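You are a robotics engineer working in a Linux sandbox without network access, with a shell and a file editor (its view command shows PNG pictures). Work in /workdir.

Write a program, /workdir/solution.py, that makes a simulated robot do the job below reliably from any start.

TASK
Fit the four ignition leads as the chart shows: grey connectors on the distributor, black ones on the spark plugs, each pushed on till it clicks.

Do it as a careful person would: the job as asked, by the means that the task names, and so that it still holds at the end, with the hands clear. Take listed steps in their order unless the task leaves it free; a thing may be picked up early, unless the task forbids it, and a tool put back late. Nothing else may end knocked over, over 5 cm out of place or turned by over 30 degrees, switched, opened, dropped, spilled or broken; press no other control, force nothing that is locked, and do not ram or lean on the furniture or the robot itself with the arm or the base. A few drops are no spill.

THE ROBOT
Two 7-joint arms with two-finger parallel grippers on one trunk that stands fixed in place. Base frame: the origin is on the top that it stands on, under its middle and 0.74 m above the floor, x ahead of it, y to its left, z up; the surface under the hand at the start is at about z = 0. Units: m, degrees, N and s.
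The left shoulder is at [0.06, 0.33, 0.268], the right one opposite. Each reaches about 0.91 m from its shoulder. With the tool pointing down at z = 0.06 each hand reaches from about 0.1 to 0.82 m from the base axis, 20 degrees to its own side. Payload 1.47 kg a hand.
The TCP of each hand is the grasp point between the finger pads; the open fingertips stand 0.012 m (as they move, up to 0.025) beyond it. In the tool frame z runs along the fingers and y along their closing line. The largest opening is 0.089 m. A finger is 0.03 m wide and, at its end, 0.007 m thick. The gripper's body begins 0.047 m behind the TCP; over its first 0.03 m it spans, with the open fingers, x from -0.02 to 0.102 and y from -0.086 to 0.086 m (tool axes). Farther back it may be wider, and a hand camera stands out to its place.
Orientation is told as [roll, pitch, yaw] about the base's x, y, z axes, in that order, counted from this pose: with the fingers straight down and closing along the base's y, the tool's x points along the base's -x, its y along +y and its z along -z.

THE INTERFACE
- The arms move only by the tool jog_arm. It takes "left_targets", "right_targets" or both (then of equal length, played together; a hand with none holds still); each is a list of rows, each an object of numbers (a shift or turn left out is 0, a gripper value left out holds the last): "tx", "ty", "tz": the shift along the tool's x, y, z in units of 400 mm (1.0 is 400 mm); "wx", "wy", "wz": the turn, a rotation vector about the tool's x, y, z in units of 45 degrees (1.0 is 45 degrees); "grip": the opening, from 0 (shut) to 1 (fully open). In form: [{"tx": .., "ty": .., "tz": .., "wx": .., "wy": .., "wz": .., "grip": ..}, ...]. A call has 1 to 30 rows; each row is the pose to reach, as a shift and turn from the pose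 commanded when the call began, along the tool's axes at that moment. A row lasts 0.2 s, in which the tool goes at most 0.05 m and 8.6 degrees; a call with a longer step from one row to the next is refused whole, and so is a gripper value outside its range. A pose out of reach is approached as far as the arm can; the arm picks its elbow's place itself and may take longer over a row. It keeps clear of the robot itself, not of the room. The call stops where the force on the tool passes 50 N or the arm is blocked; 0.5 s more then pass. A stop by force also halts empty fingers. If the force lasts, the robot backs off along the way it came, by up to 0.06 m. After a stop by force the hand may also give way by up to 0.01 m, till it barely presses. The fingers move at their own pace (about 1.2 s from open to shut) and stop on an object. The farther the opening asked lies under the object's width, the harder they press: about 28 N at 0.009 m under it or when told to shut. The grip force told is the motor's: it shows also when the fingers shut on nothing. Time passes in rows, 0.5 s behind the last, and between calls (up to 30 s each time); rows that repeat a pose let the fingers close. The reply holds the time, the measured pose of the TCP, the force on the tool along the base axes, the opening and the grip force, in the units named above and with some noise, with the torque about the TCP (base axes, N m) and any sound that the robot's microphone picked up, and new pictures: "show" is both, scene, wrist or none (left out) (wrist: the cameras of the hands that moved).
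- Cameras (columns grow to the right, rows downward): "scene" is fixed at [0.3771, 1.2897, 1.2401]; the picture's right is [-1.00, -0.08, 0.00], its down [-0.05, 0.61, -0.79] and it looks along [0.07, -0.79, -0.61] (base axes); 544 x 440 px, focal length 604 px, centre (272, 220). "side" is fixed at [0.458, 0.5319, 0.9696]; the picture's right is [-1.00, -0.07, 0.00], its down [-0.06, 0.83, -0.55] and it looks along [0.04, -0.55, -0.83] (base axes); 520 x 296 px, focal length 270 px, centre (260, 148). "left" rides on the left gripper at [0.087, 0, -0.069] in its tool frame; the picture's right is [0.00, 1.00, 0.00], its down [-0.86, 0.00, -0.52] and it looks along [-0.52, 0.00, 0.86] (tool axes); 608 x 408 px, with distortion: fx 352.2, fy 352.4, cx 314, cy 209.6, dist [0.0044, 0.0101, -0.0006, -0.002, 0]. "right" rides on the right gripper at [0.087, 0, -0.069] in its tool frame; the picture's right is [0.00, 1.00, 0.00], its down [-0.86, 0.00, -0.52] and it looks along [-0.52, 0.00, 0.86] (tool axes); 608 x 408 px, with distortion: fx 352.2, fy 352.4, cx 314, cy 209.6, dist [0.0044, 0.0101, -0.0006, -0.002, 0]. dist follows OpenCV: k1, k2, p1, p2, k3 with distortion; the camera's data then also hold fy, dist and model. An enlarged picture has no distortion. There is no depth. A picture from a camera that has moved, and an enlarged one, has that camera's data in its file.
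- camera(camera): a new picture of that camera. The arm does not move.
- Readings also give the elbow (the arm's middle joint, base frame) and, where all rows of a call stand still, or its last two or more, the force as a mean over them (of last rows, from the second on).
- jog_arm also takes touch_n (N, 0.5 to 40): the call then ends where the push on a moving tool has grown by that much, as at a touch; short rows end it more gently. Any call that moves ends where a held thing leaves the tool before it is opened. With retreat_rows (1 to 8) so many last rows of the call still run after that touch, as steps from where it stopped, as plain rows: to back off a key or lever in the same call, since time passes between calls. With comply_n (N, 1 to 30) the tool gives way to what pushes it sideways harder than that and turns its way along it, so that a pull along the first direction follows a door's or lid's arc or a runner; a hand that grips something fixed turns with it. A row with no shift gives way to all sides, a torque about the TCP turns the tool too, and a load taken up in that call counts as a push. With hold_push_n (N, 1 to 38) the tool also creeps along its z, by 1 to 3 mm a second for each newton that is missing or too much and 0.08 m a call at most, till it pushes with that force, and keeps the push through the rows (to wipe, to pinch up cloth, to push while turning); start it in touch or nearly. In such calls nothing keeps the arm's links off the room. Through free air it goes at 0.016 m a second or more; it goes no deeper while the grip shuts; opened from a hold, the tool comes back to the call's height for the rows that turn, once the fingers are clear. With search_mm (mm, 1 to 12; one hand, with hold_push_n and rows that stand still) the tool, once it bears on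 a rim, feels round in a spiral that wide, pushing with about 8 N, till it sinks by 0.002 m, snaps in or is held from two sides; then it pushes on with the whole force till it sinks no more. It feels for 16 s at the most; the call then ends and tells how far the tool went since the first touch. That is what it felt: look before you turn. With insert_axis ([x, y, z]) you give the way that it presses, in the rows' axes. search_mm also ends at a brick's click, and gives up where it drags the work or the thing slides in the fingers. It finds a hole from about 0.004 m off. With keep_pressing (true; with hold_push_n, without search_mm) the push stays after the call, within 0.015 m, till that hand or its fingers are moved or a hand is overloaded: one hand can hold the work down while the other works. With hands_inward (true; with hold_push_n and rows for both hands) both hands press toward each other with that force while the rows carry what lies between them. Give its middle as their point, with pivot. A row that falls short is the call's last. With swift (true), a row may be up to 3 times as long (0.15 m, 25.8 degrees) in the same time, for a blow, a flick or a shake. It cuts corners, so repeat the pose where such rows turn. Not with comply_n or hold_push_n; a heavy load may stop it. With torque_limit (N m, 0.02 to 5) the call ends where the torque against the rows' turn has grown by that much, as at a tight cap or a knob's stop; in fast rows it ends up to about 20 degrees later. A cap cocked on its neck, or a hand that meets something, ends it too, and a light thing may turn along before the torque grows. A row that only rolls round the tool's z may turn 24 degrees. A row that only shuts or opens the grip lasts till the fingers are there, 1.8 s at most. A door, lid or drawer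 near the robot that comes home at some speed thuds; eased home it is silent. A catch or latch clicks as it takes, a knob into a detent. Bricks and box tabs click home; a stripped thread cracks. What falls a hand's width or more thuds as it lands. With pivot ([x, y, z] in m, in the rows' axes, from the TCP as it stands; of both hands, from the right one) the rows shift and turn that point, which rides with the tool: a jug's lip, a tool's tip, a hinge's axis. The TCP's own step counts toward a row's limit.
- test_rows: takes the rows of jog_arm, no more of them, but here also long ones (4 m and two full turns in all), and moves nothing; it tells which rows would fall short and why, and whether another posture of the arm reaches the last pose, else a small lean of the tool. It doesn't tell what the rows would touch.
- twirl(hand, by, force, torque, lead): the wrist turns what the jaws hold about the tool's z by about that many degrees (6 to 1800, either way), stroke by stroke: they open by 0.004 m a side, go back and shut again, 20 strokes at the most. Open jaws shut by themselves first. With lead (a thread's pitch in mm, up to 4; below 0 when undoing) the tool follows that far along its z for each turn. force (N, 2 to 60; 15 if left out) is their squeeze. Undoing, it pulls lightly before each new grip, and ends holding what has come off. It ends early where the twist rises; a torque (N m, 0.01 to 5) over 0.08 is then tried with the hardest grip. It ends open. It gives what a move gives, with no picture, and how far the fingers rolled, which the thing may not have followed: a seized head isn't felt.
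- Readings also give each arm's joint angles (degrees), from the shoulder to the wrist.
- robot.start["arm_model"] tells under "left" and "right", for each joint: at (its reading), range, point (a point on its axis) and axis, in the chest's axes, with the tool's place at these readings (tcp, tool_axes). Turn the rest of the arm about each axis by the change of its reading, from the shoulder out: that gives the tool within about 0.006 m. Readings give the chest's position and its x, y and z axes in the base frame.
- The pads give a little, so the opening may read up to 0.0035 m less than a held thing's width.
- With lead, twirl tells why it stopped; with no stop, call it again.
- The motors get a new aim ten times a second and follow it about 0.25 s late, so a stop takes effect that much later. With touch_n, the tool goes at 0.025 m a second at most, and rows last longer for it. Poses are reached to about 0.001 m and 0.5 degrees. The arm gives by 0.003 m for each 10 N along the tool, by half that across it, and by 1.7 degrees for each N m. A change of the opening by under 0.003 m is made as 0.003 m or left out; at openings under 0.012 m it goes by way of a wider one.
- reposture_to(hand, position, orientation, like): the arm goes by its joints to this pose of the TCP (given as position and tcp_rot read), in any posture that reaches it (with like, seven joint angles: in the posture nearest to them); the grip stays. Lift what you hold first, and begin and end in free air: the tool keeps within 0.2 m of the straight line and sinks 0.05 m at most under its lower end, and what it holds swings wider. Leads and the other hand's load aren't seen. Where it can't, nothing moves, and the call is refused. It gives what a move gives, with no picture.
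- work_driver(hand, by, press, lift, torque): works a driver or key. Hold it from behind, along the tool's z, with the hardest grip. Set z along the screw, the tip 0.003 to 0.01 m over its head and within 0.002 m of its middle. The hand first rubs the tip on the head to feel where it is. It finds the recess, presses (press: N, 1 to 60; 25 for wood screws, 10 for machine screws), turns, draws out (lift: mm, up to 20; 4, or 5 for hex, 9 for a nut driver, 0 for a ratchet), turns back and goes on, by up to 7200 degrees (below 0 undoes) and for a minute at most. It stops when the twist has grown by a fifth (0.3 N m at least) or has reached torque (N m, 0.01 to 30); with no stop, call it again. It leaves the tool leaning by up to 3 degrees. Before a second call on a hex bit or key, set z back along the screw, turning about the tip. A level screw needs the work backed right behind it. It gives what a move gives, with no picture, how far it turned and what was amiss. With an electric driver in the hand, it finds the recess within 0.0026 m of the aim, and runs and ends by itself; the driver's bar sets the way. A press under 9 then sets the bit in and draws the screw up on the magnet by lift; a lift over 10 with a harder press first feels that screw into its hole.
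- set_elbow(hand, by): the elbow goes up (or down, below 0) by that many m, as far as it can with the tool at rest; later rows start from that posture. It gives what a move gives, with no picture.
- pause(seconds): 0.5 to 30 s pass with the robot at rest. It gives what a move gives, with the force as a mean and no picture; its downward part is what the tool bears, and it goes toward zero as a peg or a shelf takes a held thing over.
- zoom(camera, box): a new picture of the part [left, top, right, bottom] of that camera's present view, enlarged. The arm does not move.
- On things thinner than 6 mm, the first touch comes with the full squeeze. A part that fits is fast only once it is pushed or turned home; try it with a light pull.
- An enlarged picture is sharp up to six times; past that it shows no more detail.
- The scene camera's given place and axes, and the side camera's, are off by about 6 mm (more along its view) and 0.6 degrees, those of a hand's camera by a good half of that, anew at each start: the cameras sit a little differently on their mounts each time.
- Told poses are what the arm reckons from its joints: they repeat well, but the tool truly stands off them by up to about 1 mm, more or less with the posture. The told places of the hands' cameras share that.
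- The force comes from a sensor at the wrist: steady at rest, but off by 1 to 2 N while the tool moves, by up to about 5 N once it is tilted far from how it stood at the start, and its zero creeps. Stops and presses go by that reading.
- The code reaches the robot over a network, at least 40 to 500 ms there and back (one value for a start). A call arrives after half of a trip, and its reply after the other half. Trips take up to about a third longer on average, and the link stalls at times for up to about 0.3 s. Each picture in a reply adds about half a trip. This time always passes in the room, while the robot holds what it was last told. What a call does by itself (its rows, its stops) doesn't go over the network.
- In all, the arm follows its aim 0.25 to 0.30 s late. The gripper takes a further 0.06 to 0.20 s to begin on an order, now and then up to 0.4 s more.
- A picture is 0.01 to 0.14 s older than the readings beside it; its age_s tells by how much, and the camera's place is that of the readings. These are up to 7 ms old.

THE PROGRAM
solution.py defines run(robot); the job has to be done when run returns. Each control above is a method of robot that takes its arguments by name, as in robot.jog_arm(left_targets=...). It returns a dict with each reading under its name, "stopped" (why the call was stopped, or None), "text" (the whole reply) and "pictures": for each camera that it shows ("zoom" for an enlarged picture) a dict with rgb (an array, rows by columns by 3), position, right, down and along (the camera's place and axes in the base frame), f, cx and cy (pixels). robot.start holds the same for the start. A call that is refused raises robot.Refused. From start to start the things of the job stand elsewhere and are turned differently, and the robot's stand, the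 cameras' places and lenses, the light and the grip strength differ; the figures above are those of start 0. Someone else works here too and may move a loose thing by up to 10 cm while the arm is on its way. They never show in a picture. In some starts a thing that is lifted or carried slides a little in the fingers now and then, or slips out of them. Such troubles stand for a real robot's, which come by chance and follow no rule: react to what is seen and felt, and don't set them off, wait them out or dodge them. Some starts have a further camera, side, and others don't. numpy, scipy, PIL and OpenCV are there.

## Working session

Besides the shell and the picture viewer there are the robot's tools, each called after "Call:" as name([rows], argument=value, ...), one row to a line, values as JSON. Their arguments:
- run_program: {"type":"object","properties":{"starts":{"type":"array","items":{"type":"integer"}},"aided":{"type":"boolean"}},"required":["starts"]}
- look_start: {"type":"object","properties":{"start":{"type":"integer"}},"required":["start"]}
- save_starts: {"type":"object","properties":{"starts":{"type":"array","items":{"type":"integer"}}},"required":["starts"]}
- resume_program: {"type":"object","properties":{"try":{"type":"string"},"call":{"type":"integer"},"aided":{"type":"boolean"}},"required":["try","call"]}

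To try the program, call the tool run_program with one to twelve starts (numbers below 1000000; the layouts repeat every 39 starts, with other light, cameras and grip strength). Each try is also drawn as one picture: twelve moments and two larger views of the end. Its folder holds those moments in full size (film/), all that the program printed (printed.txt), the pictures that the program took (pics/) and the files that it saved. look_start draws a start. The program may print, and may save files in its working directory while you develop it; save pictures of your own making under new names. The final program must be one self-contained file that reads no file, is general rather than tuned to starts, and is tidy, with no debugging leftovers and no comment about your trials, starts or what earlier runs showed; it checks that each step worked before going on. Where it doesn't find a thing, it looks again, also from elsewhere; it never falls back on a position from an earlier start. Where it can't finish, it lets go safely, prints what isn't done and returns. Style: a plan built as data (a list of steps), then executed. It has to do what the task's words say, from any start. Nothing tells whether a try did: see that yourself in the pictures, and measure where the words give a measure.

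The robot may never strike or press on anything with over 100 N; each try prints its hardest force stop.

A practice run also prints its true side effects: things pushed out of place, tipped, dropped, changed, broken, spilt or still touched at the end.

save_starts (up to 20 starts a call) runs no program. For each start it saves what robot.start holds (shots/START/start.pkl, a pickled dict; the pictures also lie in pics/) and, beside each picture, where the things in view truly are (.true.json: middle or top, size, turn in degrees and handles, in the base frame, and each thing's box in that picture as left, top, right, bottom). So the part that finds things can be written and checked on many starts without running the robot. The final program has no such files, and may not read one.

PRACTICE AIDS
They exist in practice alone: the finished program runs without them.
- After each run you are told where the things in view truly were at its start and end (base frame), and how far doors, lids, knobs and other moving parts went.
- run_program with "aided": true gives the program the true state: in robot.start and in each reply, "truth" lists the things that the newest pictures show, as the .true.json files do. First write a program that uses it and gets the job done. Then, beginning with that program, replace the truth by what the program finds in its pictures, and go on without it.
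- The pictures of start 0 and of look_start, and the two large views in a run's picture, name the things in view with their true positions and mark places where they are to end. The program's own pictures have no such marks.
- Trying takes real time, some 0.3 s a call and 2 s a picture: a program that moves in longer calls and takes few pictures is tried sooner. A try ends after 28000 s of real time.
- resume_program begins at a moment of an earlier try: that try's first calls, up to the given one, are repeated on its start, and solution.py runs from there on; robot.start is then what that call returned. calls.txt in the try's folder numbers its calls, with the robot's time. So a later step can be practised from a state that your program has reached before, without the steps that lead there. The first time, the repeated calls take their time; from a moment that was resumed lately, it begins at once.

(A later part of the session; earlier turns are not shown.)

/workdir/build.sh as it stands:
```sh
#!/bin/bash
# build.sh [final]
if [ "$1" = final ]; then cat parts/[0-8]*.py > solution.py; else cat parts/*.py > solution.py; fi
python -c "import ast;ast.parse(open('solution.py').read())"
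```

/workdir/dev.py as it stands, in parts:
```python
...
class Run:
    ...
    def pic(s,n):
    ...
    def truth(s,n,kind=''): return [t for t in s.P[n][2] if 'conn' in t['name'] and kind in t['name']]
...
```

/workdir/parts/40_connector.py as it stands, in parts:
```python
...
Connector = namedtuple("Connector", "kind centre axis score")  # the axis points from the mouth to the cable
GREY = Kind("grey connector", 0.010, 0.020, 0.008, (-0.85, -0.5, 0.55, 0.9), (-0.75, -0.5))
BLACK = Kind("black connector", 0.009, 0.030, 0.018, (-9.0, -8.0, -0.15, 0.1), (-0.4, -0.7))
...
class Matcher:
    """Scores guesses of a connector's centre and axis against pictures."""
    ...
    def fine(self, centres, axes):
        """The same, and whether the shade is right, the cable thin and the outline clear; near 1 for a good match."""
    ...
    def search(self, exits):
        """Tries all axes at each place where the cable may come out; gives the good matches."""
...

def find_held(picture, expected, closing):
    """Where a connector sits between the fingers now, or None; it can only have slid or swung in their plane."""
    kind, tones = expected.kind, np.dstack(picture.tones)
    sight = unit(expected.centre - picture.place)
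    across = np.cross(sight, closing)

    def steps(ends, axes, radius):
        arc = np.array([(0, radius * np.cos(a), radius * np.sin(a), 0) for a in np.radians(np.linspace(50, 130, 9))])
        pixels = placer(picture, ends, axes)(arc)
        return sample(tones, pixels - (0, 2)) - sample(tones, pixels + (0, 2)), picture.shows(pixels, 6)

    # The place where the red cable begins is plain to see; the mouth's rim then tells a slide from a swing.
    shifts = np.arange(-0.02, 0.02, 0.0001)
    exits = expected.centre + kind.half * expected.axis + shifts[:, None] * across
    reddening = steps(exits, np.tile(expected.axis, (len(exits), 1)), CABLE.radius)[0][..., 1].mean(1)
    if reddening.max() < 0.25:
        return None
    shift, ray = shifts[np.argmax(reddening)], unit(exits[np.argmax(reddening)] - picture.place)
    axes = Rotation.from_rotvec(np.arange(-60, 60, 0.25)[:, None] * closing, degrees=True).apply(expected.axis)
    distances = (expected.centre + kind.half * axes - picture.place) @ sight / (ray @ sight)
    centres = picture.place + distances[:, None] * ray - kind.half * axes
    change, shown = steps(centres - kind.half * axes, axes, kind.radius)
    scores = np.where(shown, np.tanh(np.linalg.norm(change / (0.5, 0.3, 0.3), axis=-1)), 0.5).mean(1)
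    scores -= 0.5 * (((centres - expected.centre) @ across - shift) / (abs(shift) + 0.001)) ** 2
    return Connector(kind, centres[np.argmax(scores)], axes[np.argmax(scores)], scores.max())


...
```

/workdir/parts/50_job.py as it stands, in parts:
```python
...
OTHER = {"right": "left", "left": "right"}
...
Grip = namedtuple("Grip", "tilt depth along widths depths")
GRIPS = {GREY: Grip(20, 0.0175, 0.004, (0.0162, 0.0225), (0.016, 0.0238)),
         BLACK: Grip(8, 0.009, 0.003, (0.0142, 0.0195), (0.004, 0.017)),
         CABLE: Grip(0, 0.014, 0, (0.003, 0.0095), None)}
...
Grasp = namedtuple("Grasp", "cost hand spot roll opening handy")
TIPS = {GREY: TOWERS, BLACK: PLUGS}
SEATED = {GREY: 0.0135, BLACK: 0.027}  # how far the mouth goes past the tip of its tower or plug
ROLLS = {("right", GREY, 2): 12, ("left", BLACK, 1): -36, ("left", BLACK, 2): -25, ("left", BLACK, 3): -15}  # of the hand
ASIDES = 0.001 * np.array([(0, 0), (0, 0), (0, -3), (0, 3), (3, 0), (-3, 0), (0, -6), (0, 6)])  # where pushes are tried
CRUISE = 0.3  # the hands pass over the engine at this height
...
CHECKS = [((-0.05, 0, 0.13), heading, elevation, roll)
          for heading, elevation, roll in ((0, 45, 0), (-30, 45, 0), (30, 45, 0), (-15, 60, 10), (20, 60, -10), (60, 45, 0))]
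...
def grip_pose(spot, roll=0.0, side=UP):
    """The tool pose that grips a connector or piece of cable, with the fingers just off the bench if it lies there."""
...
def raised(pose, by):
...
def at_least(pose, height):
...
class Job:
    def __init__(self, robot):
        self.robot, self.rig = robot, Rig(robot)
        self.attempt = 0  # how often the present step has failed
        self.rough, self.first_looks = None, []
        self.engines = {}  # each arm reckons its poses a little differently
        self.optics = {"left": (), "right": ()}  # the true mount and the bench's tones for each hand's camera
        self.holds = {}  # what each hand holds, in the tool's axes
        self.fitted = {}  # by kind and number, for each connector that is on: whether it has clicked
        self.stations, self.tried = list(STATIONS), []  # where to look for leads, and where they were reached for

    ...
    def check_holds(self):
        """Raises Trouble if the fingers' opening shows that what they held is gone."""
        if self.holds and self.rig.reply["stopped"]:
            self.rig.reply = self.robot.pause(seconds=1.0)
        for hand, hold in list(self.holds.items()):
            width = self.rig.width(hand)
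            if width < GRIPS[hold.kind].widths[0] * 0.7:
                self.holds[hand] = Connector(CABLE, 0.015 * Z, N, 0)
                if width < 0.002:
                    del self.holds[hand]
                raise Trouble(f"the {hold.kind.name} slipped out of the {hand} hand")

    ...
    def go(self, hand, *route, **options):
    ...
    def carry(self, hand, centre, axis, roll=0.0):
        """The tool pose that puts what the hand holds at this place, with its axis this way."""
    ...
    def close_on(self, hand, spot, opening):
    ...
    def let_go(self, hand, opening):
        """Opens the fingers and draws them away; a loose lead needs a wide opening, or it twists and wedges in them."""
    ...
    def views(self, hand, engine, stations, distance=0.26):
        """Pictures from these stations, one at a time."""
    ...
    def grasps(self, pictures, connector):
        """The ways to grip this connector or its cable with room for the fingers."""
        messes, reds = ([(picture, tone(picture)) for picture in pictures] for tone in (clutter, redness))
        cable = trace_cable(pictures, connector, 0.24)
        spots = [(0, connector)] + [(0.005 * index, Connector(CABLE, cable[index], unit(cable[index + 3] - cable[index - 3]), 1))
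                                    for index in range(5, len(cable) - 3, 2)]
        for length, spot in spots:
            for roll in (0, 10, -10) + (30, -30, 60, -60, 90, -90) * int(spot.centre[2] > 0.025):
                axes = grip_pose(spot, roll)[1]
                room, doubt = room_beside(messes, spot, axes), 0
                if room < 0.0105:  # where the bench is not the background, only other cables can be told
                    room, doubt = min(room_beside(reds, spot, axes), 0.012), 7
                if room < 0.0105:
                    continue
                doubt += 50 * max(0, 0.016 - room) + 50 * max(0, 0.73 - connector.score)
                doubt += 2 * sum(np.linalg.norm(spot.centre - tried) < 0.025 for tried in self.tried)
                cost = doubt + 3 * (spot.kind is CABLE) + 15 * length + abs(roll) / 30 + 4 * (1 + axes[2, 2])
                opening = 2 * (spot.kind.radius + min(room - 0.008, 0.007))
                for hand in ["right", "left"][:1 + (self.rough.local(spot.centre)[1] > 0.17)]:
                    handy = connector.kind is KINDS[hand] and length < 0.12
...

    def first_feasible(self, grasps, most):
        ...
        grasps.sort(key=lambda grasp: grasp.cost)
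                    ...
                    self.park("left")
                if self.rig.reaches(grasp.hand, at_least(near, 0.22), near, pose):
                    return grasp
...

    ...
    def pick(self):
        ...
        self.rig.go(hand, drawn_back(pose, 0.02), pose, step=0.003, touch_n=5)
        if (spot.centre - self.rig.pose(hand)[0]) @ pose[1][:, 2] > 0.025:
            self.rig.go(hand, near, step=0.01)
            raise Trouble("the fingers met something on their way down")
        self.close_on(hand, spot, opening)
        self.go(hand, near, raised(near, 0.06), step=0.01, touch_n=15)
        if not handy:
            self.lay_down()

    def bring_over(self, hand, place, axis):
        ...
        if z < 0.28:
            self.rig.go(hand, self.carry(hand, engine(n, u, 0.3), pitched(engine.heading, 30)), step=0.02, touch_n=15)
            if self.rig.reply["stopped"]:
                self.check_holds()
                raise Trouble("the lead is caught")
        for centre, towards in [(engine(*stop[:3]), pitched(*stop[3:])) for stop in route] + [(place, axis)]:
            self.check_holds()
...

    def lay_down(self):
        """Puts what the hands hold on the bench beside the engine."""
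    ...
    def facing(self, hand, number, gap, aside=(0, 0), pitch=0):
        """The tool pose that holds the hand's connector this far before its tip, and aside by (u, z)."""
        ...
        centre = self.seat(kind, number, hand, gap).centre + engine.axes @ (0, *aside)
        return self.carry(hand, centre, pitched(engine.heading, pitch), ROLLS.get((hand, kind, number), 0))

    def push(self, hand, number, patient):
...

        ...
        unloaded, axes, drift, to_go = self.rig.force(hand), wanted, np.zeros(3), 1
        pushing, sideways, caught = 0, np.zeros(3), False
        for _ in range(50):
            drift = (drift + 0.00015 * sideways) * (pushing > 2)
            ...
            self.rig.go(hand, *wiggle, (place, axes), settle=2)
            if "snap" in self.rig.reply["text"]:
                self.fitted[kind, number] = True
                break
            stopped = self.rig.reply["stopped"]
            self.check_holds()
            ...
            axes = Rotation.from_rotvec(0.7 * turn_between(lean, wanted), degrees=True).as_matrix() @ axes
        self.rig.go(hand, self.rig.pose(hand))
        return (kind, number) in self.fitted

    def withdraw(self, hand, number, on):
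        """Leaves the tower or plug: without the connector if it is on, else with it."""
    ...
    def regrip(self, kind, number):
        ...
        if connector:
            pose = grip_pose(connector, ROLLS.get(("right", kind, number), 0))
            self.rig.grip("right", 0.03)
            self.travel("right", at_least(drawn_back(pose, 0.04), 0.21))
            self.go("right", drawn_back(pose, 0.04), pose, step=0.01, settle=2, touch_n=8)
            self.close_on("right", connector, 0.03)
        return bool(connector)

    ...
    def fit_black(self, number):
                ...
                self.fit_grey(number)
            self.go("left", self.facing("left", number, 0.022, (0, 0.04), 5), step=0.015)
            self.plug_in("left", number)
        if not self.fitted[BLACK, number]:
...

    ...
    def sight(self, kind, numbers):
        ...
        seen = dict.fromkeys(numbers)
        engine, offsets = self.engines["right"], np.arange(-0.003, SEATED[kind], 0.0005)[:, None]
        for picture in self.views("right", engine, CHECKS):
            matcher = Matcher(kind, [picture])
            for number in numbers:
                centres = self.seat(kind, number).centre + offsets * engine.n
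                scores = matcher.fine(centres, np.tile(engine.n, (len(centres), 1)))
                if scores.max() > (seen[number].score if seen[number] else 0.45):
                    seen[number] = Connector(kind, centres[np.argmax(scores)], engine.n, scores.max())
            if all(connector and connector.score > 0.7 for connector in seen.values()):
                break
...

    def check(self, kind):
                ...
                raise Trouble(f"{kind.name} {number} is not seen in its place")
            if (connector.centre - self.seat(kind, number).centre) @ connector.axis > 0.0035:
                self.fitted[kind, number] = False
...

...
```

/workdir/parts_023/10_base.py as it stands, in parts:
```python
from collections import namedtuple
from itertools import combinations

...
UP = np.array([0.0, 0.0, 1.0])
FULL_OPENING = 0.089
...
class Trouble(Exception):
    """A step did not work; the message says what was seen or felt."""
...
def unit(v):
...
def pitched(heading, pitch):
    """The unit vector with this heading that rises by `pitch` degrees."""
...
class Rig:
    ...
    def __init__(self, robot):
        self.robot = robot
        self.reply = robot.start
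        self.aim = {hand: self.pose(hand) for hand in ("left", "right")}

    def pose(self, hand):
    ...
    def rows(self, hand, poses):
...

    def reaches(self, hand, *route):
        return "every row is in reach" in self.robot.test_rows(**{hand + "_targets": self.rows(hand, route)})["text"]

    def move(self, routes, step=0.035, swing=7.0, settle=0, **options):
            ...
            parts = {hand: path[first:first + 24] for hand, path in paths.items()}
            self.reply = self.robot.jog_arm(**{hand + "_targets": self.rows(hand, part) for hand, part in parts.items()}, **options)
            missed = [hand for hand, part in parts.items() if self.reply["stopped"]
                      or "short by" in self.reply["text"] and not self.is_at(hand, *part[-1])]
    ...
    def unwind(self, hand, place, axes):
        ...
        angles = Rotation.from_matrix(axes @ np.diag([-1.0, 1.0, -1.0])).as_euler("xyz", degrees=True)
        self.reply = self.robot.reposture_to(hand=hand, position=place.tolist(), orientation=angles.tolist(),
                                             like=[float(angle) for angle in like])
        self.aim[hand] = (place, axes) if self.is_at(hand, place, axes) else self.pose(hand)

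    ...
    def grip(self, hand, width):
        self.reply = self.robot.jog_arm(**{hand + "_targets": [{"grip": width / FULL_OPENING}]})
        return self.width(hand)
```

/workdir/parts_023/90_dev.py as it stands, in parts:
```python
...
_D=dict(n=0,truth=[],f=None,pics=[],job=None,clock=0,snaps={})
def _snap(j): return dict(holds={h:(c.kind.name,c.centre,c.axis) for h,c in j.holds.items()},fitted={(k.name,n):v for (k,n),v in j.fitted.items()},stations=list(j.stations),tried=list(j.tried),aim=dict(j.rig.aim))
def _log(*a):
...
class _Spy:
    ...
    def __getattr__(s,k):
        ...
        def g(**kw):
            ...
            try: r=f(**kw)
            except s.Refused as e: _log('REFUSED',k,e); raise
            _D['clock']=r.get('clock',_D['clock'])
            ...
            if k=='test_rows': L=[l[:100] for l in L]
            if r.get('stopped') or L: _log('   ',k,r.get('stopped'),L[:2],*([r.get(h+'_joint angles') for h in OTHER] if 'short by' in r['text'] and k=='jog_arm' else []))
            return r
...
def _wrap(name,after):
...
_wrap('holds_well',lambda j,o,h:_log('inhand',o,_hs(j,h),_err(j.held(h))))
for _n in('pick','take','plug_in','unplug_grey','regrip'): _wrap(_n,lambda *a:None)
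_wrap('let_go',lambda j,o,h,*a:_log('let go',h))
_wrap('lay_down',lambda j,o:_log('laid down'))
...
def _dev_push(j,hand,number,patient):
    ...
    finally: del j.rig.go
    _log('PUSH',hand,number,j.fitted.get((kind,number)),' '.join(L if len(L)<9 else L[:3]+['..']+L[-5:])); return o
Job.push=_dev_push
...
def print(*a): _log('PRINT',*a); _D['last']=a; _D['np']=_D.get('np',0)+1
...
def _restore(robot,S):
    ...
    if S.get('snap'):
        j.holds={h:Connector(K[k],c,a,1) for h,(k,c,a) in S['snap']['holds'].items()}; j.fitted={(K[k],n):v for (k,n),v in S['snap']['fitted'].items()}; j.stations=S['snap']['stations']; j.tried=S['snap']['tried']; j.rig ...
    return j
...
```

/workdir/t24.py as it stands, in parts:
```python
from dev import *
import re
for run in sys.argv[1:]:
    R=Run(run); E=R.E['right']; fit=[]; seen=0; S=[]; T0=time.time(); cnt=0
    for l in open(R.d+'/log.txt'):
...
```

```bash
cd /workdir && python - <<'EOF'
def edit(path,pairs):
    s=open(path).read()
    for a,b in pairs:
        assert s.count(a)==1,(s.count(a),a)
        s=s.replace(a,b)
    open(path,'w').write(s)
edit('parts/10_base.py',[
('from collections import namedtuple\n','import re\nfrom collections import namedtuple\n'),
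('''        self.reply = robot.start
        self.aim = {hand: self.pose(hand) for hand in ("left", "right")}
''','''        self.reply, self.clicks = robot.start, 0
        self.aim = {hand: self.pose(hand) for hand in ("left", "right")}

    def keep(self, reply):
        self.reply = reply
        self.clicks += "snap" in reply["text"]
'''),
('''    def reaches(self, hand, *route):
        return "every row is in reach" in self.robot.test_rows(**{hand + "_targets": self.rows(hand, route)})["text"]
''','''    def reaches(self, hand, *route, via=()):
        """Whether the hand can reach each pose of the route; it need not quite reach those that it goes by."""
        text = self.robot.test_rows(**{hand + "_targets": self.rows(hand, [*via, *route])})["text"]
        short = re.search(r"fall short: row (?:\\d+, )*(\\d+)", text)
        return not short or int(short[1]) <= len(via)
'''),
('''            self.reply = self.robot.jog_arm(**{hand + "_targets": self.rows(hand, part) for hand, part in parts.items()}, **options)
''','''            self.keep(self.robot.jog_arm(**{hand + "_targets": self.rows(hand, part) for hand, part in parts.items()}, **options))
'''),
('''        self.reply = self.robot.reposture_to(hand=hand, position=place.tolist(), orientation=angles.tolist(),
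                                             like=[float(angle) for angle in like])
''','''        self.keep(self.robot.reposture_to(hand=hand, position=place.tolist(), orientation=angles.tolist(),
                                          like=[float(angle) for angle in like]))
'''),
('''        self.reply = self.robot.jog_arm(**{hand + "_targets": [{"grip": width / FULL_OPENING}]})
''','''        self.keep(self.robot.jog_arm(**{hand + "_targets": [{"grip": width / FULL_OPENING}]}))
''')])
edit('parts/50_job.py',[
('BLACK: Grip(8, 0.009','BLACK: Grip(2, 0.009'),
('''ROLLS = {("right", GREY, 2): 12, ("left", BLACK, 1): -36, ("left", BLACK, 2): -25, ("left", BLACK, 3): -15}  # of the hand
''','''# How the hand leans round a connector: away from fitted ones, or towards its shoulder for the sake of reach.
ROLLS = {("right", GREY, 2): 12, ("left", BLACK, 1): -25, ("left", BLACK, 2): -22, ("left", BLACK, 3): -15}
'''),
('''        self.stations, self.tried''','''        self.rolls = defaultdict(int, ROLLS)
        self.stations, self.tried'''),
('self.rig.reply = self.robot.pause(seconds=1.0)','self.rig.keep(self.robot.pause(seconds=1.0))'),
('''            for roll in (0, 10, -10) + (30, -30, 60, -60, 90, -90) * int(spot.centre[2] > 0.025):
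                axes = grip_pose(spot, roll)[1]
''','''            for roll in (0, 6, -6, 15, -15) + (30, -30, 60, -60, 90, -90) * int(spot.centre[2] > 0.025):
                place, axes = grip_pose(spot, roll)
                if (spot.centre - place) @ axes[:, 2] > DEEPEST:
                    continue
'''),
('''TIPS = {GREY''','''DEEPEST = 0.0235  # a thing must not lie farther out than this along the fingers
TIPS = {GREY'''),
('if self.rig.reaches(grasp.hand, at_least(near, 0.22), near, pose):','if self.rig.reaches(grasp.hand, near, pose, via=[at_least(near, 0.22)]):'),
('''        if (spot.centre - self.rig.pose(hand)[0]) @ pose[1][:, 2] > 0.025:
''','''        if (spot.centre - self.rig.pose(hand)[0]) @ pose[1][:, 2] > DEEPEST + 0.002:
'''),
('''        self.go(hand, near, raised(near, 0.06), step=0.01, touch_n=15)
        if not handy:
            self.lay_down()
''','''        self.lift(hand, near, raised(near, 0.06))
        if not handy:
            self.lay_down()

    def lift(self, hand, *route):
        """Draws a lead up with care; one that is caught is put back."""
        start = self.rig.aim[hand]
        self.rig.go(hand, *route, step=0.015, touch_n=15)
        caught = self.rig.reply["stopped"]
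        self.check_holds()
        if caught:
            self.rig.go(hand, start, step=0.015, touch_n=15)
            self.let_go(hand, 0.045)
            raise Trouble("the lead is caught")
'''),
('''            self.rig.go(hand, self.carry(hand, engine(n, u, 0.3), pitched(engine.heading, 30)), step=0.02, touch_n=15)
            if self.rig.reply["stopped"]:
                self.check_holds()
                raise Trouble("the lead is caught")
''','''            self.lift(hand, self.carry(hand, engine(n, u, 0.3), pitched(engine.heading, 30)))
'''),
('ROLLS.get((hand, kind, number), 0))','self.rolls[hand, kind, number])'),
('''        pushing, sideways, caught = 0, np.zeros(3), False
''','''        clicks, pushing, sideways, caught = self.rig.clicks, 0, np.zeros(3), False
'''),
('''            if "snap" in self.rig.reply["text"]:
                self.fitted[kind, number] = True
                break
''','''            if self.rig.clicks > clicks:
                break
'''),
('''        self.rig.go(hand, self.rig.pose(hand))
        return (kind''','''        self.rig.go(hand, self.rig.pose(hand))
        if self.rig.clicks > clicks:
            self.fitted[kind, number] = True
        return (kind'''),
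('''            pose = grip_pose(connector, ROLLS.get(("right", kind, number), 0))
            self.rig.grip("right", 0.03)
''','''            pose, opening = grip_pose(connector, self.rolls["right", kind, number]), 0.03 if kind is GREY else 0.038
            self.rig.grip("right", opening)
'''),
('self.close_on("right", connector, 0.03)','self.close_on("right", connector, opening)'),
('''            self.go("left", self.facing("left", number, 0.022, (0, 0.04), 5), step=0.015)
''','''            while self.rolls["left", BLACK, number] > -36 and not self.rig.reaches("left", self.facing("left", number, 0.026)):
                self.rolls["left", BLACK, number] -= 2
            self.go("left", self.facing("left", number, 0.022, (0.012, 0.04), 5), step=0.015)
'''),
('''        engine, offsets = self.engines["right"], np.arange(-0.003, SEATED[kind], 0.0005)[:, None]
        for picture in self.views("right", engine, CHECKS):
            matcher = Matcher(kind, [picture])
            for number in numbers:
                centres = self.seat(kind, number).centre + offsets * engine.n
                scores = matcher.fine(centres, np.tile(engine.n, (len(centres), 1)))
                if scores.max() > (seen[number].score if seen[number] else 0.45):
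                    seen[number] = Connector(kind, centres[np.argmax(scores)], engine.n, scores.max())
''','''        engine = self.engines["right"]
        for picture in self.views("right", engine, CHECKS):
            for number in numbers:
                match = find_seated(picture, self.seat(kind, number), SEATED[kind])
                if match.score > (seen[number].score if seen[number] else 0.45):
                    seen[number] = match
''')])
edit('parts/10_base.py',[('import namedtuple','import defaultdict, namedtuple')])
edit('parts/40_connector.py',[('def find_held(','''def find_seated(picture, seat, travel):
    """How far out a connector stands from its seat. Its cable may have swung it; it is given as if straight."""
    swings = np.radians(np.arange(-8, 9, 2))
    out, yaw, pitch = (values.reshape(-1, 1) for values in np.meshgrid(np.arange(-0.003, travel, 0.0005), swings, swings[2:-2]))
    axes = unit(seat.axis + yaw * np.cross(UP, seat.axis) + pitch * UP)
    centres = seat.centre + out * seat.axis
    scores = Matcher(seat.kind, [picture]).fine(centres + seat.kind.half * (axes - seat.axis), axes)
    scores -= 0.4 * np.hypot(yaw, 2 * pitch).ravel()
    return seat._replace(centre=centres[np.argmax(scores)], score=scores.max())


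def find_held(''')])
edit('parts/90_dev.py',[("except s.Refused as e: _log('REFUSED',k,e); raise","except s.Refused as e: _D['n']-=1; _log('REFUSED',k,e); raise"),
("*([r.get(h+'_joint angles') for h in OTHER] if 'short by' in r['text'] and k=='jog_arm' else []))",")"),
("def _snap(j): return dict(","def _snap(j): return dict(rolls={(h,k.name,n):v for (h,k,n),v in j.rolls.items()},"),
("j.rig.aim=S['snap']['aim']","j.rig.aim=S['snap']['aim']; j.rolls.update({(h,K[k],n):v for (h,k,n),v in S['snap'].get('rolls',{}).items()})"),
("_log('PUSH',hand,number,","_log('PUSH',hand,number,j.rolls[hand,kind,number],"),
("for _n in('pick','take','plug_in','unplug_grey','regrip'): _wrap(_n,lambda *a:None)\n","")])
EOF
./build.sh; cat > t27.py <<'EOF'
from dev import *
import re
for run in ('026_start39','026_start71','026_start88','026_start104'):
    R=Run(run); E=R.E['right']; prev=0
    for l in open(R.d+'/log.txt'):
        n=int(l[1:].split()[0])
        if ' sight ' in l:
            kind=GREY if 'grey' in l else BLACK; nums=[int(x) for x in re.findall(r'(\d): ',l)]
            K=[k for k in sorted(R.P) if prev<k<=n and R.P[k][1]['camera']=='right']
            for num in nums:
                seat=Connector(kind,E(np.array(TIPS[kind][num])+(kind.half-SEATED[kind])*N),E.n,1)
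                t=min([t for k in K for t in R.truth(k,kind.name)],key=lambda t:np.linalg.norm(t['centre']-seat.centre))
                print(run[4:],n,kind.name[:4],num,f"true {(t['centre']-seat.centre)@E.n*1000:4.1f} |",' '.join(f"{m.score:.2f}:{(m.centre-seat.centre)@E.n*1000:4.1f}" for k in K for m in [find_seated(R.pic(k),seat,SEATED[kind])]))
        if 'jog_arm' not in l and 'REFUSED' not in l: prev=n
EOF
python t27.py
```

```text
start39 620 blac 1 true  7.6 | 1.01: 6.5 0.83: 8.5 1.07: 6.0 0.88: 6.5 1.07: 6.5 0.74: 7.0
start39 649 grey 1 true  0.4 | 0.93: 0.5 0.85: 1.0 0.87:-0.5
start39 649 grey 3 true  0.4 | 0.89: 0.0 0.75: 0.5 0.24:-1.0
start39 649 grey 4 true  1.1 | 0.41: 2.0 0.66: 1.5 0.78: 0.5
start39 649 grey 2 true  1.7 | 0.91: 1.0 0.44: 0.5 0.70: 1.0
start39 666 blac 1 true  0.5 | 1.04: 0.5 0.89: 1.0 1.10: 0.5 0.93: 1.0 1.11: 0.0 1.14:-0.5
start39 666 blac 2 true  1.4 | 0.89: 1.0 0.56: 1.5 0.95: 0.5 0.60: 1.0 0.91: 0.0 1.05: 0.5
start39 666 blac 3 true  0.8 | 0.93: 1.0 1.03: 1.0 0.57: 0.0 0.97: 1.0 0.58:-0.5 0.80: 0.5
start39 666 blac 4 true  0.9 | 1.07: 0.0 1.10: 0.5 0.92: 0.0 1.05: 0.5 0.92: 0.0 0.92:-0.5
start71 670 blac 1 true  7.0 | 0.90: 8.0 0.82: 7.5 1.02: 6.5 0.86: 7.0 0.99: 7.5 0.72: 6.5
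start71 702 grey 1 true  0.4 | 0.87: 0.5 0.83: 0.5 0.84: 0.5 0.82: 0.0 0.79: 0.0 0.55: 0.5
start71 702 grey 3 true  0.4 | 0.90: 0.5 0.75: 1.0 0.21: 0.0 0.81: 0.5 0.18: 1.5 0.77: 0.5
start71 702 grey 4 true  0.4 | 0.38: 0.0 0.45: 1.5 0.73:-1.0 0.68: 0.5 0.66: 1.0 0.42: 1.0
start71 702 grey 2 true  0.5 | 0.87: 0.0 0.61: 0.5 0.57: 0.0 0.16: 0.5 0.66: 0.5 0.61:-0.5
start71 719 blac 1 true  1.0 | 0.96: 3.0 0.85: 1.5 1.07: 2.0 0.84: 3.0 1.05: 1.5 1.06: 1.0
start71 719 blac 2 true -0.0 | 0.86: 2.5 0.50: 2.0 0.87: 2.5 0.52: 2.0 0.92: 1.5 0.98: 1.0
start71 719 blac 3 true -0.1 | 0.91: 2.5 0.97: 0.5 0.51: 1.5 0.93: 1.0 0.62: 0.5 0.71: 1.0
start71 719 blac 4 true -0.2 | 0.98: 1.5 1.04: 1.5 0.87: 0.5 0.96: 0.5 0.89: 0.5 0.85: 0.5
start88 603 blac 1 true  4.9 | 0.97: 7.0 0.79: 8.5 1.03: 6.5 0.85: 7.0 1.01: 7.5 0.71: 8.0
start88 607 grey 1 true  0.3 | 0.93: 0.5
start104 406 blac 2 true  4.4 | 0.92: 6.0
start104 720 blac 1 true  7.1 | 1.01: 7.5 0.85: 9.0 1.08: 8.5 0.90: 7.0 1.10: 7.5 0.84: 6.0
start104 755 grey 1 true -0.1 | 0.93: 0.5 0.89:-0.5 0.89: 1.0 0.85: 1.0 0.84: 0.5 0.63: 0.5
start104 755 grey 3 true -0.0 | 0.94: 0.5 0.83: 1.0 0.17: 0.0 0.85: 1.0 0.18: 0.0 0.83: 1.0
start104 755 grey 4 true -0.1 | 0.35: 1.0 0.75: 0.5 0.82:-1.0 0.71: 0.0 0.73: 0.0 0.56: 0.5
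start104 755 grey 2 true -0.2 | 0.91: 0.5 0.25: 0.0 0.71: 0.0 0.56: 0.5 0.70: 0.5 0.66:-2.0
start104 762 blac 1 true -0.0 | 1.08: 0.5
start104 762 blac 2 true  0.2 | 0.92: 1.0
start104 762 blac 3 true -0.4 | 1.03: 1.5
start104 762 blac 4 true -0.2 | 1.07: 0.0
```

```bash
cd /workdir && python - <<'EOF'
s=open('parts/50_job.py').read()
s=s.replace("@ connector.axis > 0.0035:","@ connector.axis > STANDING_OUT[kind]:")
s=s.replace('''# How the hand leans round''','''STANDING_OUT = {GREY: 0.003, BLACK: 0.0045}  # one that is seen this far from its seat has not clicked
# How the hand leans round''')
open('parts/50_job.py','w').write(s)
EOF
./build.sh; cat > sum.sh <<'EOF'
#!/bin/bash
# sum.sh RUNNO : troubles of each start
for d in runs/$1_*; do echo "== $(basename $d) $(tail -1 $d/log.txt | cut -c1-60)"; grep "PRINT\|laid down\|inhand False\|PUSH.* None\|PUSH.* False" $d/log.txt | grep -v "All four" | sed -e 's/ connector//g' -e 's/mouth along.*//' | cut -c1-${W:-130} | head -${H:-14}; done
EOF
chmod +x sum.sh
```

```text
(no output)
```

Call:
run_program(starts=[82,84,111,109,114,116,127,80], aided=true)

```text
start 82: the program ran to its end; ended at 925 s after 490 calls; force stops 0; side effects: none; picture: runs/029_start82/film.png
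truly, at the start (base frame, m): red ignition lead middle [0.37, -0.681, 0.005]; short grey connector middle [0.273, -0.72, 0.01], turned 96.0 degrees; long black connector middle [0.258, -0.666, 0.009], turned 96.0 degrees; red ignition lead middle [0.337, -0.591, 0.005]; short grey connector middle [0.235, -0.613, 0.01], turned 86.0 degrees; long black connector middle [0.228, -0.557, 0.009], turned 87.0 degrees; red ignition lead middle [0.448, -0.019, 0.005]; short grey connector middle [0.346, -0.04, 0.01], turned 86.0 degrees; long black connector middle [0.339, 0.016, 0.009], turned 86.0 degrees; red ignition lead middle [0.267, 0.067, 0.005]; short grey connector middle [0.159, 0.079, 0.01], turned 58.0 degrees; long black connector middle [0.18, 0.132, 0.009], turned 58.0 degrees; wiring chart middle [0.053, -0.753, 0.133], turned 98.0 degrees
truly, at the end (base frame, m): red ignition lead middle [0.446, -0.37, 0.133]; short grey connector middle [0.372, -0.3, 0.104], turned 89.0 degrees; long black connector middle [0.328, -0.42, 0.15], turned 90.0 degrees; red ignition lead middle [0.447, -0.348, 0.123]; short grey connector middle [0.372, -0.328, 0.075], turned 89.0 degrees; long black connector middle [0.328, -0.34, 0.15], turned 90.0 degrees; red ignition lead middle [0.448, -0.229, 0.096]; short grey connector middle [0.372, -0.3, 0.048], turned 90.0 degrees; long black connector middle [0.328, -0.18, 0.15], turned 89.0 degrees; red ignition lead middle [0.447, -0.241, 0.124]; short grey connector middle [0.371, -0.272, 0.075], turned 90.0 degrees; long black connector middle [0.328, -0.26, 0.15], turned 91.0 degrees; wiring chart middle [0.053, -0.753, 0.133], turned 98.0 degrees
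('All four leads are fitted.',) 0

start 84: the program ran to its end; ended at 1036 s after 527 calls; force stops 0; side effects: none; picture: runs/029_start84/film.png
truly, at the start (base frame, m): red ignition lead middle [0.38, -0.726, 0.005]; short grey connector middle [0.279, -0.753, 0.01], turned 89.0 degrees; long black connector middle [0.27, -0.697, 0.009], turned 89.0 degrees; red ignition lead middle [0.454, -0.545, 0.005]; short grey connector middle [0.37, -0.608, 0.01], turned 111.0 degrees; long black connector middle [0.341, -0.559, 0.009], turned 111.0 degrees; red ignition lead middle [0.351, 0.003, 0.005]; short grey connector middle [0.251, -0.026, 0.01], turned 91.0 degrees; long black connector middle [0.24, 0.029, 0.009], turned 91.0 degrees; red ignition lead middle [0.425, 0.126, 0.005]; short grey connector middle [0.322, 0.105, 0.01], turned 86.0 degrees; long black connector middle [0.316, 0.161, 0.009], turned 86.0 degrees; wiring chart middle [-0.082, -0.702, 0.133], turned 94.0 degrees
truly, at the end (base frame, m): red ignition lead middle [0.446, -0.369, 0.134]; short grey connector middle [0.371, -0.3, 0.104], turned 89.0 degrees; long black connector middle [0.328, -0.42, 0.15], turned 90.0 degrees; red ignition lead middle [0.447, -0.347, 0.124]; short grey connector middle [0.372, -0.328, 0.076], turned 89.0 degrees; long black connector middle [0.328, -0.34, 0.15], turned 90.0 degrees; red ignition lead middle [0.45, -0.255, 0.117]; short grey connector middle [0.371, -0.272, 0.075], turned 89.0 degrees; long black connector middle [0.328, -0.26, 0.15], turned 90.0 degrees; red ignition lead middle [0.448, -0.229, 0.097]; short grey connector middle [0.371, -0.3, 0.048], turned 90.0 degrees; long black connector middle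 [0.328, -0.18, 0.15], turned 90.0 degrees
('All four leads are fitted.',) 0

start 111: the program ran to its end; ended at 1050 s after 563 calls; force stops 0; side effects: none; picture: runs/029_start111/film.png
truly, at the start (base frame, m): red ignition lead middle [0.46, -0.683, 0.005]; short grey connector middle [0.359, -0.709, 0.01], turned 88.0 degrees; long black connector middle [0.35, -0.653, 0.009], turned 89.0 degrees; red ignition lead middle [0.293, -0.611, 0.005]; short grey connector middle [0.184, -0.607, 0.01], turned 57.0 degrees; long black connector middle [0.206, -0.555, 0.009], turned 57.0 degrees; red ignition lead middle [0.462, -0.042, 0.005]; short grey connector middle [0.358, -0.037, 0.01], turned 72.0 degrees; long black connector middle [0.366, 0.019, 0.009], turned 72.0 degrees; red ignition lead middle [0.232, 0.069, 0.005]; long black connector middle [0.127, 0.115, 0.009], turned 81.0 degrees; wiring chart middle [-0.055, -0.711, 0.133], turned 102.0 degrees
truly, at the end (base frame, m): red ignition lead middle [0.447, -0.348, 0.128]; short grey connector middle [0.372, -0.328, 0.075], turned 89.0 degrees; long black connector middle [0.328, -0.34, 0.15], turned 90.0 degrees; red ignition lead middle [0.445, -0.368, 0.135]; short grey connector middle [0.371, -0.301, 0.103], turned 88.0 degrees; long black connector middle [0.328, -0.42, 0.15], turned 90.0 degrees; red ignition lead middle [0.452, -0.254, 0.118]; short grey connector middle [0.371, -0.272, 0.076], turned 90.0 degrees; long black connector middle [0.328, -0.26, 0.15], turned 90.0 degrees; red ignition lead middle [0.448, -0.229, 0.097]; short grey connector middle [0.371, -0.3, 0.048], turned 90.0 degrees; long black connector middle [0.328, -0.18, 0.15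], turned 89.0 degrees
('All four leads are fitted.',) 2

start 109: the program ran to its end; ended at 1356 s after 761 calls; force stops 0; side effects: none; picture: runs/029_start109/film.png
truly, at the start (base frame, m): red ignition lead middle [0.827, -0.29, 0.005]; short grey connector middle [0.828, -0.398, 0.01], turned 165.0 degrees; long black connector middle [0.751, -0.379, 0.009], turned 155.0 degrees; red ignition lead middle [0.829, -0.183, 0.006]; short grey connector middle [0.772, -0.273, 0.011], turned 132.0 degrees; long black connector middle [0.72, -0.225, 0.009], turned 126.0 degrees; red ignition lead middle [0.409, 0.156, 0.005]; short grey connector middle [0.343, 0.075, 0.01], turned 125.0 degrees; long black connector middle [0.303, 0.115, 0.009], turned 125.0 degrees; red ignition lead middle [0.208, 0.173, 0.005]; short grey connector middle [0.165, 0.078, 0.01], turned 140.0 degrees; long black connector middle [0.116, 0.107, 0.009], turned 140.0 degrees
truly, at the end (base frame, m): red ignition lead middle [0.634, -0.078, 0.121]; short grey connector middle [0.565, -0.111, 0.075], turned 134.0 degrees; long black connector middle [0.543, -0.15, 0.15], turned 136.0 degrees; red ignition lead middle [0.645, -0.091, 0.135]; short grey connector middle [0.546, -0.091, 0.104], turned 133.0 degrees; long black connector middle [0.6, -0.206, 0.151], turned 134.0 degrees; red ignition lead middle [0.571, -0.002, 0.119]; short grey connector middle [0.526, -0.071, 0.076], turned 135.0 degrees; long black connector middle [0.486, -0.093, 0.15], turned 136.0 degrees; red ignition lead middle [0.55, 0.014, 0.098]; short grey connector middle [0.545, -0.091, 0.048], turned 136.0 degrees; long black connector middle [0.43, -0.037, 0.151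], turned 135.0 degrees; wiring chart middle [0.493, -0.625, 0.133], turned 145.0 degrees
('All four leads are fitted.',) 0

start 114: the program ran to its end; ended at 478 s after 217 calls; force stops 0; side effects: none; picture: runs/029_start114/film.png
truly, at the start (base frame, m): red ignition lead middle [0.708, -0.371, 0.006]; short grey connector middle [0.714, -0.477, 0.01], turned 167.0 degrees; long black connector middle [0.642, -0.467, 0.01], turned 160.0 degrees; red ignition lead middle [0.654, -0.436, 0.014]; short grey connector middle [0.571, -0.485, 0.012], turned -46.0 degrees; long black connector middle [0.548, -0.465, 0.011], turned -84.0 degrees; red ignition lead middle [0.219, 0.075, 0.005]; short grey connector middle [0.161, -0.01, 0.01], turned 132.0 degrees; long black connector middle [0.131, 0.008, 0.009], turned 139.0 degrees; red ignition lead middle [0.17, 0.232, 0.005]; short grey connector middle [0.117, 0.144, 0.01], turned 132.0 degrees; long black connector middle [0.074, 0.17, 0.009], turned 136.0 degrees
truly, at the end (base frame, m): red ignition lead middle [0.708, -0.371, 0.006]; short grey connector middle [0.714, -0.477, 0.01], turned 167.0 degrees; long black connector middle [0.642, -0.467, 0.01], turned 160.0 degrees; red ignition lead middle [0.654, -0.436, 0.014]; short grey connector middle [0.571, -0.485, 0.012], turned -46.0 degrees; long black connector middle [0.548, -0.465, 0.011], turned -84.0 degrees; red ignition lead middle [0.264, 0.109, 0.005]; short grey connector middle [0.168, 0.03, 0.01], turned 113.0 degrees; long black connector middle [0.164, 0.195, 0.009], turned 66.0 degrees; red ignition lead middle [0.131, 0.258, 0.005]; short grey connector middle [0.104, 0.159, 0.01], turned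 152.0 degrees; long black connector middle [0.069, 0.167, 0.009], turned 160.0 degrees; wiring chart middle [0.445, -0.614, 0.133], turned 140.0 degrees
('Not done:', 'grey connector on tower 4; black connector on plug 4; grey connector on tow 10

start 116: the program ran to its end; ended at 1818 s after 787 calls; force stops 0; side effects: none; picture: runs/029_start116/film.png
truly, at the start (base frame, m): red ignition lead middle [0.734, -0.189, 0.005]; short grey connector middle [0.731, -0.293, 0.01], turned 162.0 degrees; long black connector middle [0.674, -0.286, 0.009], turned 163.0 degrees; red ignition lead middle [0.62, -0.238, 0.005]; short grey connector middle [0.575, -0.332, 0.01], turned 138.0 degrees; long black connector middle [0.526, -0.302, 0.009], turned 139.0 degrees; red ignition lead middle [0.194, 0.163, 0.005]; short grey connector middle [0.182, 0.059, 0.01], turned 158.0 degrees; long black connector middle [0.126, 0.071, 0.009], turned 158.0 degrees; red ignition lead middle [0.202, 0.292, 0.005]; short grey connector middle [0.188, 0.189, 0.011], turned 157.0 degrees; long black connector middle [0.133, 0.201, 0.009], turned 157.0 degrees
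truly, at the end (base frame, m): red ignition lead middle [0.19, 0.148, 0.007]; short grey connector middle [0.14, 0.063, 0.012], turned 139.0 degrees; long black connector middle [0.182, 0.047, 0.009], turned -168.0 degrees; red ignition lead middle [0.541, 0.023, 0.126]; short grey connector middle [0.494, -0.04, 0.075], turned 135.0 degrees; long black connector middle [0.472, -0.079, 0.15], turned 135.0 degrees; red ignition lead middle [0.478, 0.085, 0.096]; short grey connector middle [0.475, -0.02, 0.048], turned 136.0 degrees; long black connector middle [0.359, 0.034, 0.15], turned 135.0 degrees; red ignition lead middle [0.515, 0.033, 0.131]; short grey connector middle [0.455, 0.0, 0.076], turned -45.0 degrees; long black connector middle [0.416, -0.022, 0.15], turned -51.0 degrees; wiring chart middle [0.481, -0.525, 0.133], turned 145.0 degrees
('Not done:', 'grey connector on tower 1; black connector on plug 1; check the grey connec 17

start 127: the program ran to its end; ended at 686 s after 341 calls; force stops 0; side effects: none; picture: runs/029_start127/film.png
truly, at the start (base frame, m): red ignition lead middle [0.728, -0.266, 0.005]; short grey connector middle [0.744, -0.369, 0.01], turned 173.0 degrees; long black connector middle [0.686, -0.373, 0.009], turned 173.0 degrees; red ignition lead middle [0.665, -0.166, 0.007]; short grey connector middle [0.609, -0.245, 0.012], turned -24.0 degrees; long black connector middle [0.583, -0.235, 0.011], turned -59.0 degrees; red ignition lead middle [0.299, 0.15, 0.006]; short grey connector middle [0.232, 0.069, 0.01], turned 125.0 degrees; long black connector middle [0.19, 0.113, 0.01], turned 123.0 degrees; red ignition lead middle [0.207, 0.111, 0.005]; short grey connector middle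 [0.116, 0.06, 0.01], turned 104.0 degrees; long black connector middle [0.093, 0.112, 0.009], turned 104.0 degrees
truly, at the end (base frame, m): red ignition lead middle [0.728, -0.266, 0.005]; short grey connector middle [0.744, -0.369, 0.01], turned 173.0 degrees; long black connector middle [0.686, -0.373, 0.009], turned 173.0 degrees; red ignition lead middle [0.665, -0.166, 0.007]; short grey connector middle [0.609, -0.245, 0.012], turned -24.0 degrees; long black connector middle [0.583, -0.235, 0.011], turned -59.0 degrees; red ignition lead middle [0.16, 0.133, 0.008]; long black connector middle [0.216, 0.05, 0.009], turned -129.0 degrees; red ignition lead middle [0.478, 0.085, 0.095]; short grey connector middle [0.475, -0.019, 0.047], turned 136.0 degrees; long black connector middle [0.359, 0.034, 0.15], turned 135.0 degrees; wiring chart middle [0.41, -0.561, 0.133], turned 144.0 degrees
('Not done:', 'grey connector on tower 3; black connector on plug 3; grey connector on tow 10

start 80: the program ran to its end; ended at 870 s after 461 calls; force stops 0; side effects: none; picture: runs/029_start80/film.png
truly, at the start (base frame, m): red ignition lead middle [0.676, -0.304, 0.005]; short grey connector middle [0.646, -0.402, 0.01], turned 151.0 degrees; long black connector middle [0.592, -0.384, 0.009], turned 151.0 degrees; red ignition lead middle [0.617, -0.195, 0.005]; short grey connector middle [0.625, -0.3, 0.01], turned 169.0 degrees; long black connector middle [0.568, -0.298, 0.009], turned 169.0 degrees; red ignition lead middle [0.35, 0.194, 0.005]; short grey connector middle [0.313, 0.097, 0.01], turned 143.0 degrees; long black connector middle [0.262, 0.122, 0.009], turned 143.0 degrees; red ignition lead middle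 [0.147, 0.196, 0.005]; short grey connector middle [0.073, 0.123, 0.01], turned 119.0 degrees; long black connector middle [0.037, 0.167, 0.009], turned 119.0 degrees
truly, at the end (base frame, m): red ignition lead middle [0.565, -0.004, 0.121]; short grey connector middle [0.495, -0.04, 0.075], turned 135.0 degrees; long black connector middle [0.472, -0.079, 0.15], turned 135.0 degrees; red ignition lead middle [0.578, -0.018, 0.131]; short grey connector middle [0.476, -0.02, 0.103], turned 133.0 degrees; long black connector middle [0.529, -0.136, 0.15], turned 136.0 degrees; red ignition lead middle [0.478, 0.085, 0.097]; short grey connector middle [0.475, -0.02, 0.048], turned 135.0 degrees; long black connector middle [0.359, 0.034, 0.15], turned 136.0 degrees; red ignition lead middle [0.5, 0.068, 0.118]; short grey connector middle [0.455, -0.001, 0.075], turned 135.0 degrees; long black connector middle [0.416, -0.023, 0.15], turned 135.0 degrees; wiring chart middle [0.498, -0.59, 0.133], turned 139.0 degrees
('All four leads are fitted.',) 0
```

```bash
cd /workdir && ./sum.sh 029
```

```text
== 029_start109 [749 1356s] PRINT All four leads are fitted.
[221 413s] PUSH left 3 -15 False 12.8:4,-1,1 13.6:7,0,2 14.8:8,-2,0 .. 21.5:20,2,-0 22.1:22,1,1 22.3:23,-5,-2 22.5:26,2,2 22.8:28,
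[347 661s] inhand False right hold [-0.343 -0.    21.906] pitch 0.1 w 0.0059 cable 0.80 at [-0.01  0.12  0.32]
[417 776s] PUSH left 2 -22 False 13.3:3,1,2 13.6:5,-1,0 14.8:7,-1,0 .. 21.8:18,-0,-0 22.1:19,-1,-0 22.3:20,-1,-0 22.4:22,2,1 22.7:
[560 1018s] laid down
[631 1168s] inhand False right hold [ 0.439  0.    18.065] pitch -0.2 w 0.0055 cable 0.80 at [-0.01  0.12  0.32]
[700 1283s] PUSH left 1 -25 False 14.6:4,1,1 15.6:6,-2,-1 16.5:9,2,1 .. 22.8:17,-2,-0 23.0:18,3,1 23.2:20,0,-0 23.5:21,-2,-1 23.7:
== 029_start111 [563 1050s] PRINT All four leads are fitted.
[79 166s] PRINT grey on tower 4: the grey slipped out of the right hand
[106 217s] PRINT grey on tower 4: the grey slipped out of the right hand
[274 510s] PUSH left 3 -15 False 12.0:6,-3,-1 12.5:8,-0,-0 16.2:7,1,0 .. 20.4:20,1,-1 20.4:22,-2,-0 20.5:23,0,0 20.8:25,-1,-1 21.3
[409 772s] PUSH left 2 -22 False 12.6:5,0,-0 13.4:7,-2,0 14.1:9,2,1 .. 20.8:19,1,0 20.9:20,-0,-1 21.1:22,0,0 21.3:24,-1,-0 21.6:26
== 029_start114 [215 478s] PRINT Not done: grey connector on tower 4; black 
[75 157s] PRINT grey on tower 4: the right and left hand did not get there: out of reach
[76 158s] PRINT grey on tower 4: the right and left hand did not get there: out of reach
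[77 159s] PRINT grey on tower 4: the right and left hand did not get there: out of reach
[87 191s] laid down
[140 302s] PRINT grey on tower 4: the right and left hand did not get there: out of reach
[141 303s] PRINT grey on tower 4: the right and left hand did not get there: out of reach
[142 304s] PRINT grey on tower 4: the right and left hand did not get there: out of reach
[143 305s] PRINT grey on tower 4: the right and left hand did not get there: out of reach
[153 336s] laid down
[198 434s] PRINT grey on tower 4: the right and left hand did not get there: out of reach
[199 435s] PRINT grey on tower 4: the right and left hand did not get there: out of reach
[200 436s] PRINT grey on tower 4: the right and left hand did not get there: out of reach
[210 467s] laid down
[215 478s] PRINT Not done: grey on tower 4; black on plug 4; grey on tower 3; black on plug 3; grey on tower 2; black on plug 2; g
== 029_start116 [775 1818s] PRINT Not done: grey connector on tower 1; black
[179 397s] PRINT grey on tower 3: the right and left hand did not get there: out of reach
[180 398s] PRINT grey on tower 3: the right and left hand did not get there: out of reach
[181 399s] PRINT grey on tower 3: the right and left hand did not get there: out of reach
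[191 432s] laid down
[244 568s] PRINT grey on tower 3: the right and left hand did not get there: out of reach
[245 569s] PRINT grey on tower 3: the right and left hand did not get there: out of reach
[246 570s] PRINT grey on tower 3: the right and left hand did not get there: out of reach
[247 572s] PRINT grey on tower 3: the right and left hand did not get there: out of reach
[257 605s] laid down
[546 1246s] PRINT grey on tower 1: the right and left hand did not get there: out of reach
[547 1247s] PRINT grey on tower 1: the right and left hand did not get there: out of reach
[548 1248s] PRINT grey on tower 1: the right and left hand did not get there: out of reach
[558 1282s] laid down
[657 1502s] PRINT grey on tower 1: the right and left hand did not get there: out of reach
== 029_start127 [340 686s] PRINT Not done: grey connector on tower 3; black 
[186 342s] PRINT grey on tower 3: the right and left hand did not get there: out of reach
[187 343s] PRINT grey on tower 3: the right and left hand did not get there: out of reach
[188 344s] PRINT grey on tower 3: the right and left hand did not get there: out of reach
[198 374s] laid down
[258 502s] PRINT grey on tower 3: the right and left hand did not get there: out of reach
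[259 503s] PRINT grey on tower 3: the right and left hand did not get there: out of reach
[260 504s] PRINT grey on tower 3: the right and left hand did not get there: out of reach
[261 505s] PRINT grey on tower 3: the right and left hand did not get there: out of reach
[271 536s] laid down
[323 645s] PRINT grey on tower 3: the right and left hand did not get there: out of reach
[324 646s] PRINT grey on tower 3: the right and left hand did not get there: out of reach
[325 647s] PRINT grey on tower 3: the right and left hand did not get there: out of reach
[335 678s] laid down
[340 686s] PRINT Not done: grey on tower 3; black on plug 3; grey on tower 2; black on plug 2; grey on tower 1; black on plug 1; c
== 029_start80 [458 870s] PRINT All four leads are fitted.
== 029_start82 [490 924s] PRINT All four leads are fitted.
[224 424s] PUSH left 3 -15 False 10.0:5,-2,-2 13.6:4,1,-1 13.8:7,-1,-1 .. 21.9:20,2,2 22.1:23,-3,-1 22.3:23,1,1 22.8:26,-1,-1 22.9
== 029_start84 [527 1036s] PRINT All four leads are fitted.
[190 394s] inhand False right hold [ 1.106 -0.    20.76 ] pitch 0.2 w 0.0059 cable 0.80 at [-0.01  0.12  0.32]
[375 746s] PUSH left 2 -22 False 8.9:6,-4,-1 12.2:5,0,1 12.3:7,-1,-1 .. 20.3:19,1,0 20.8:22,-2,-1 21.1:23,-0,0 21.1:24,2,1 21.4:26
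```

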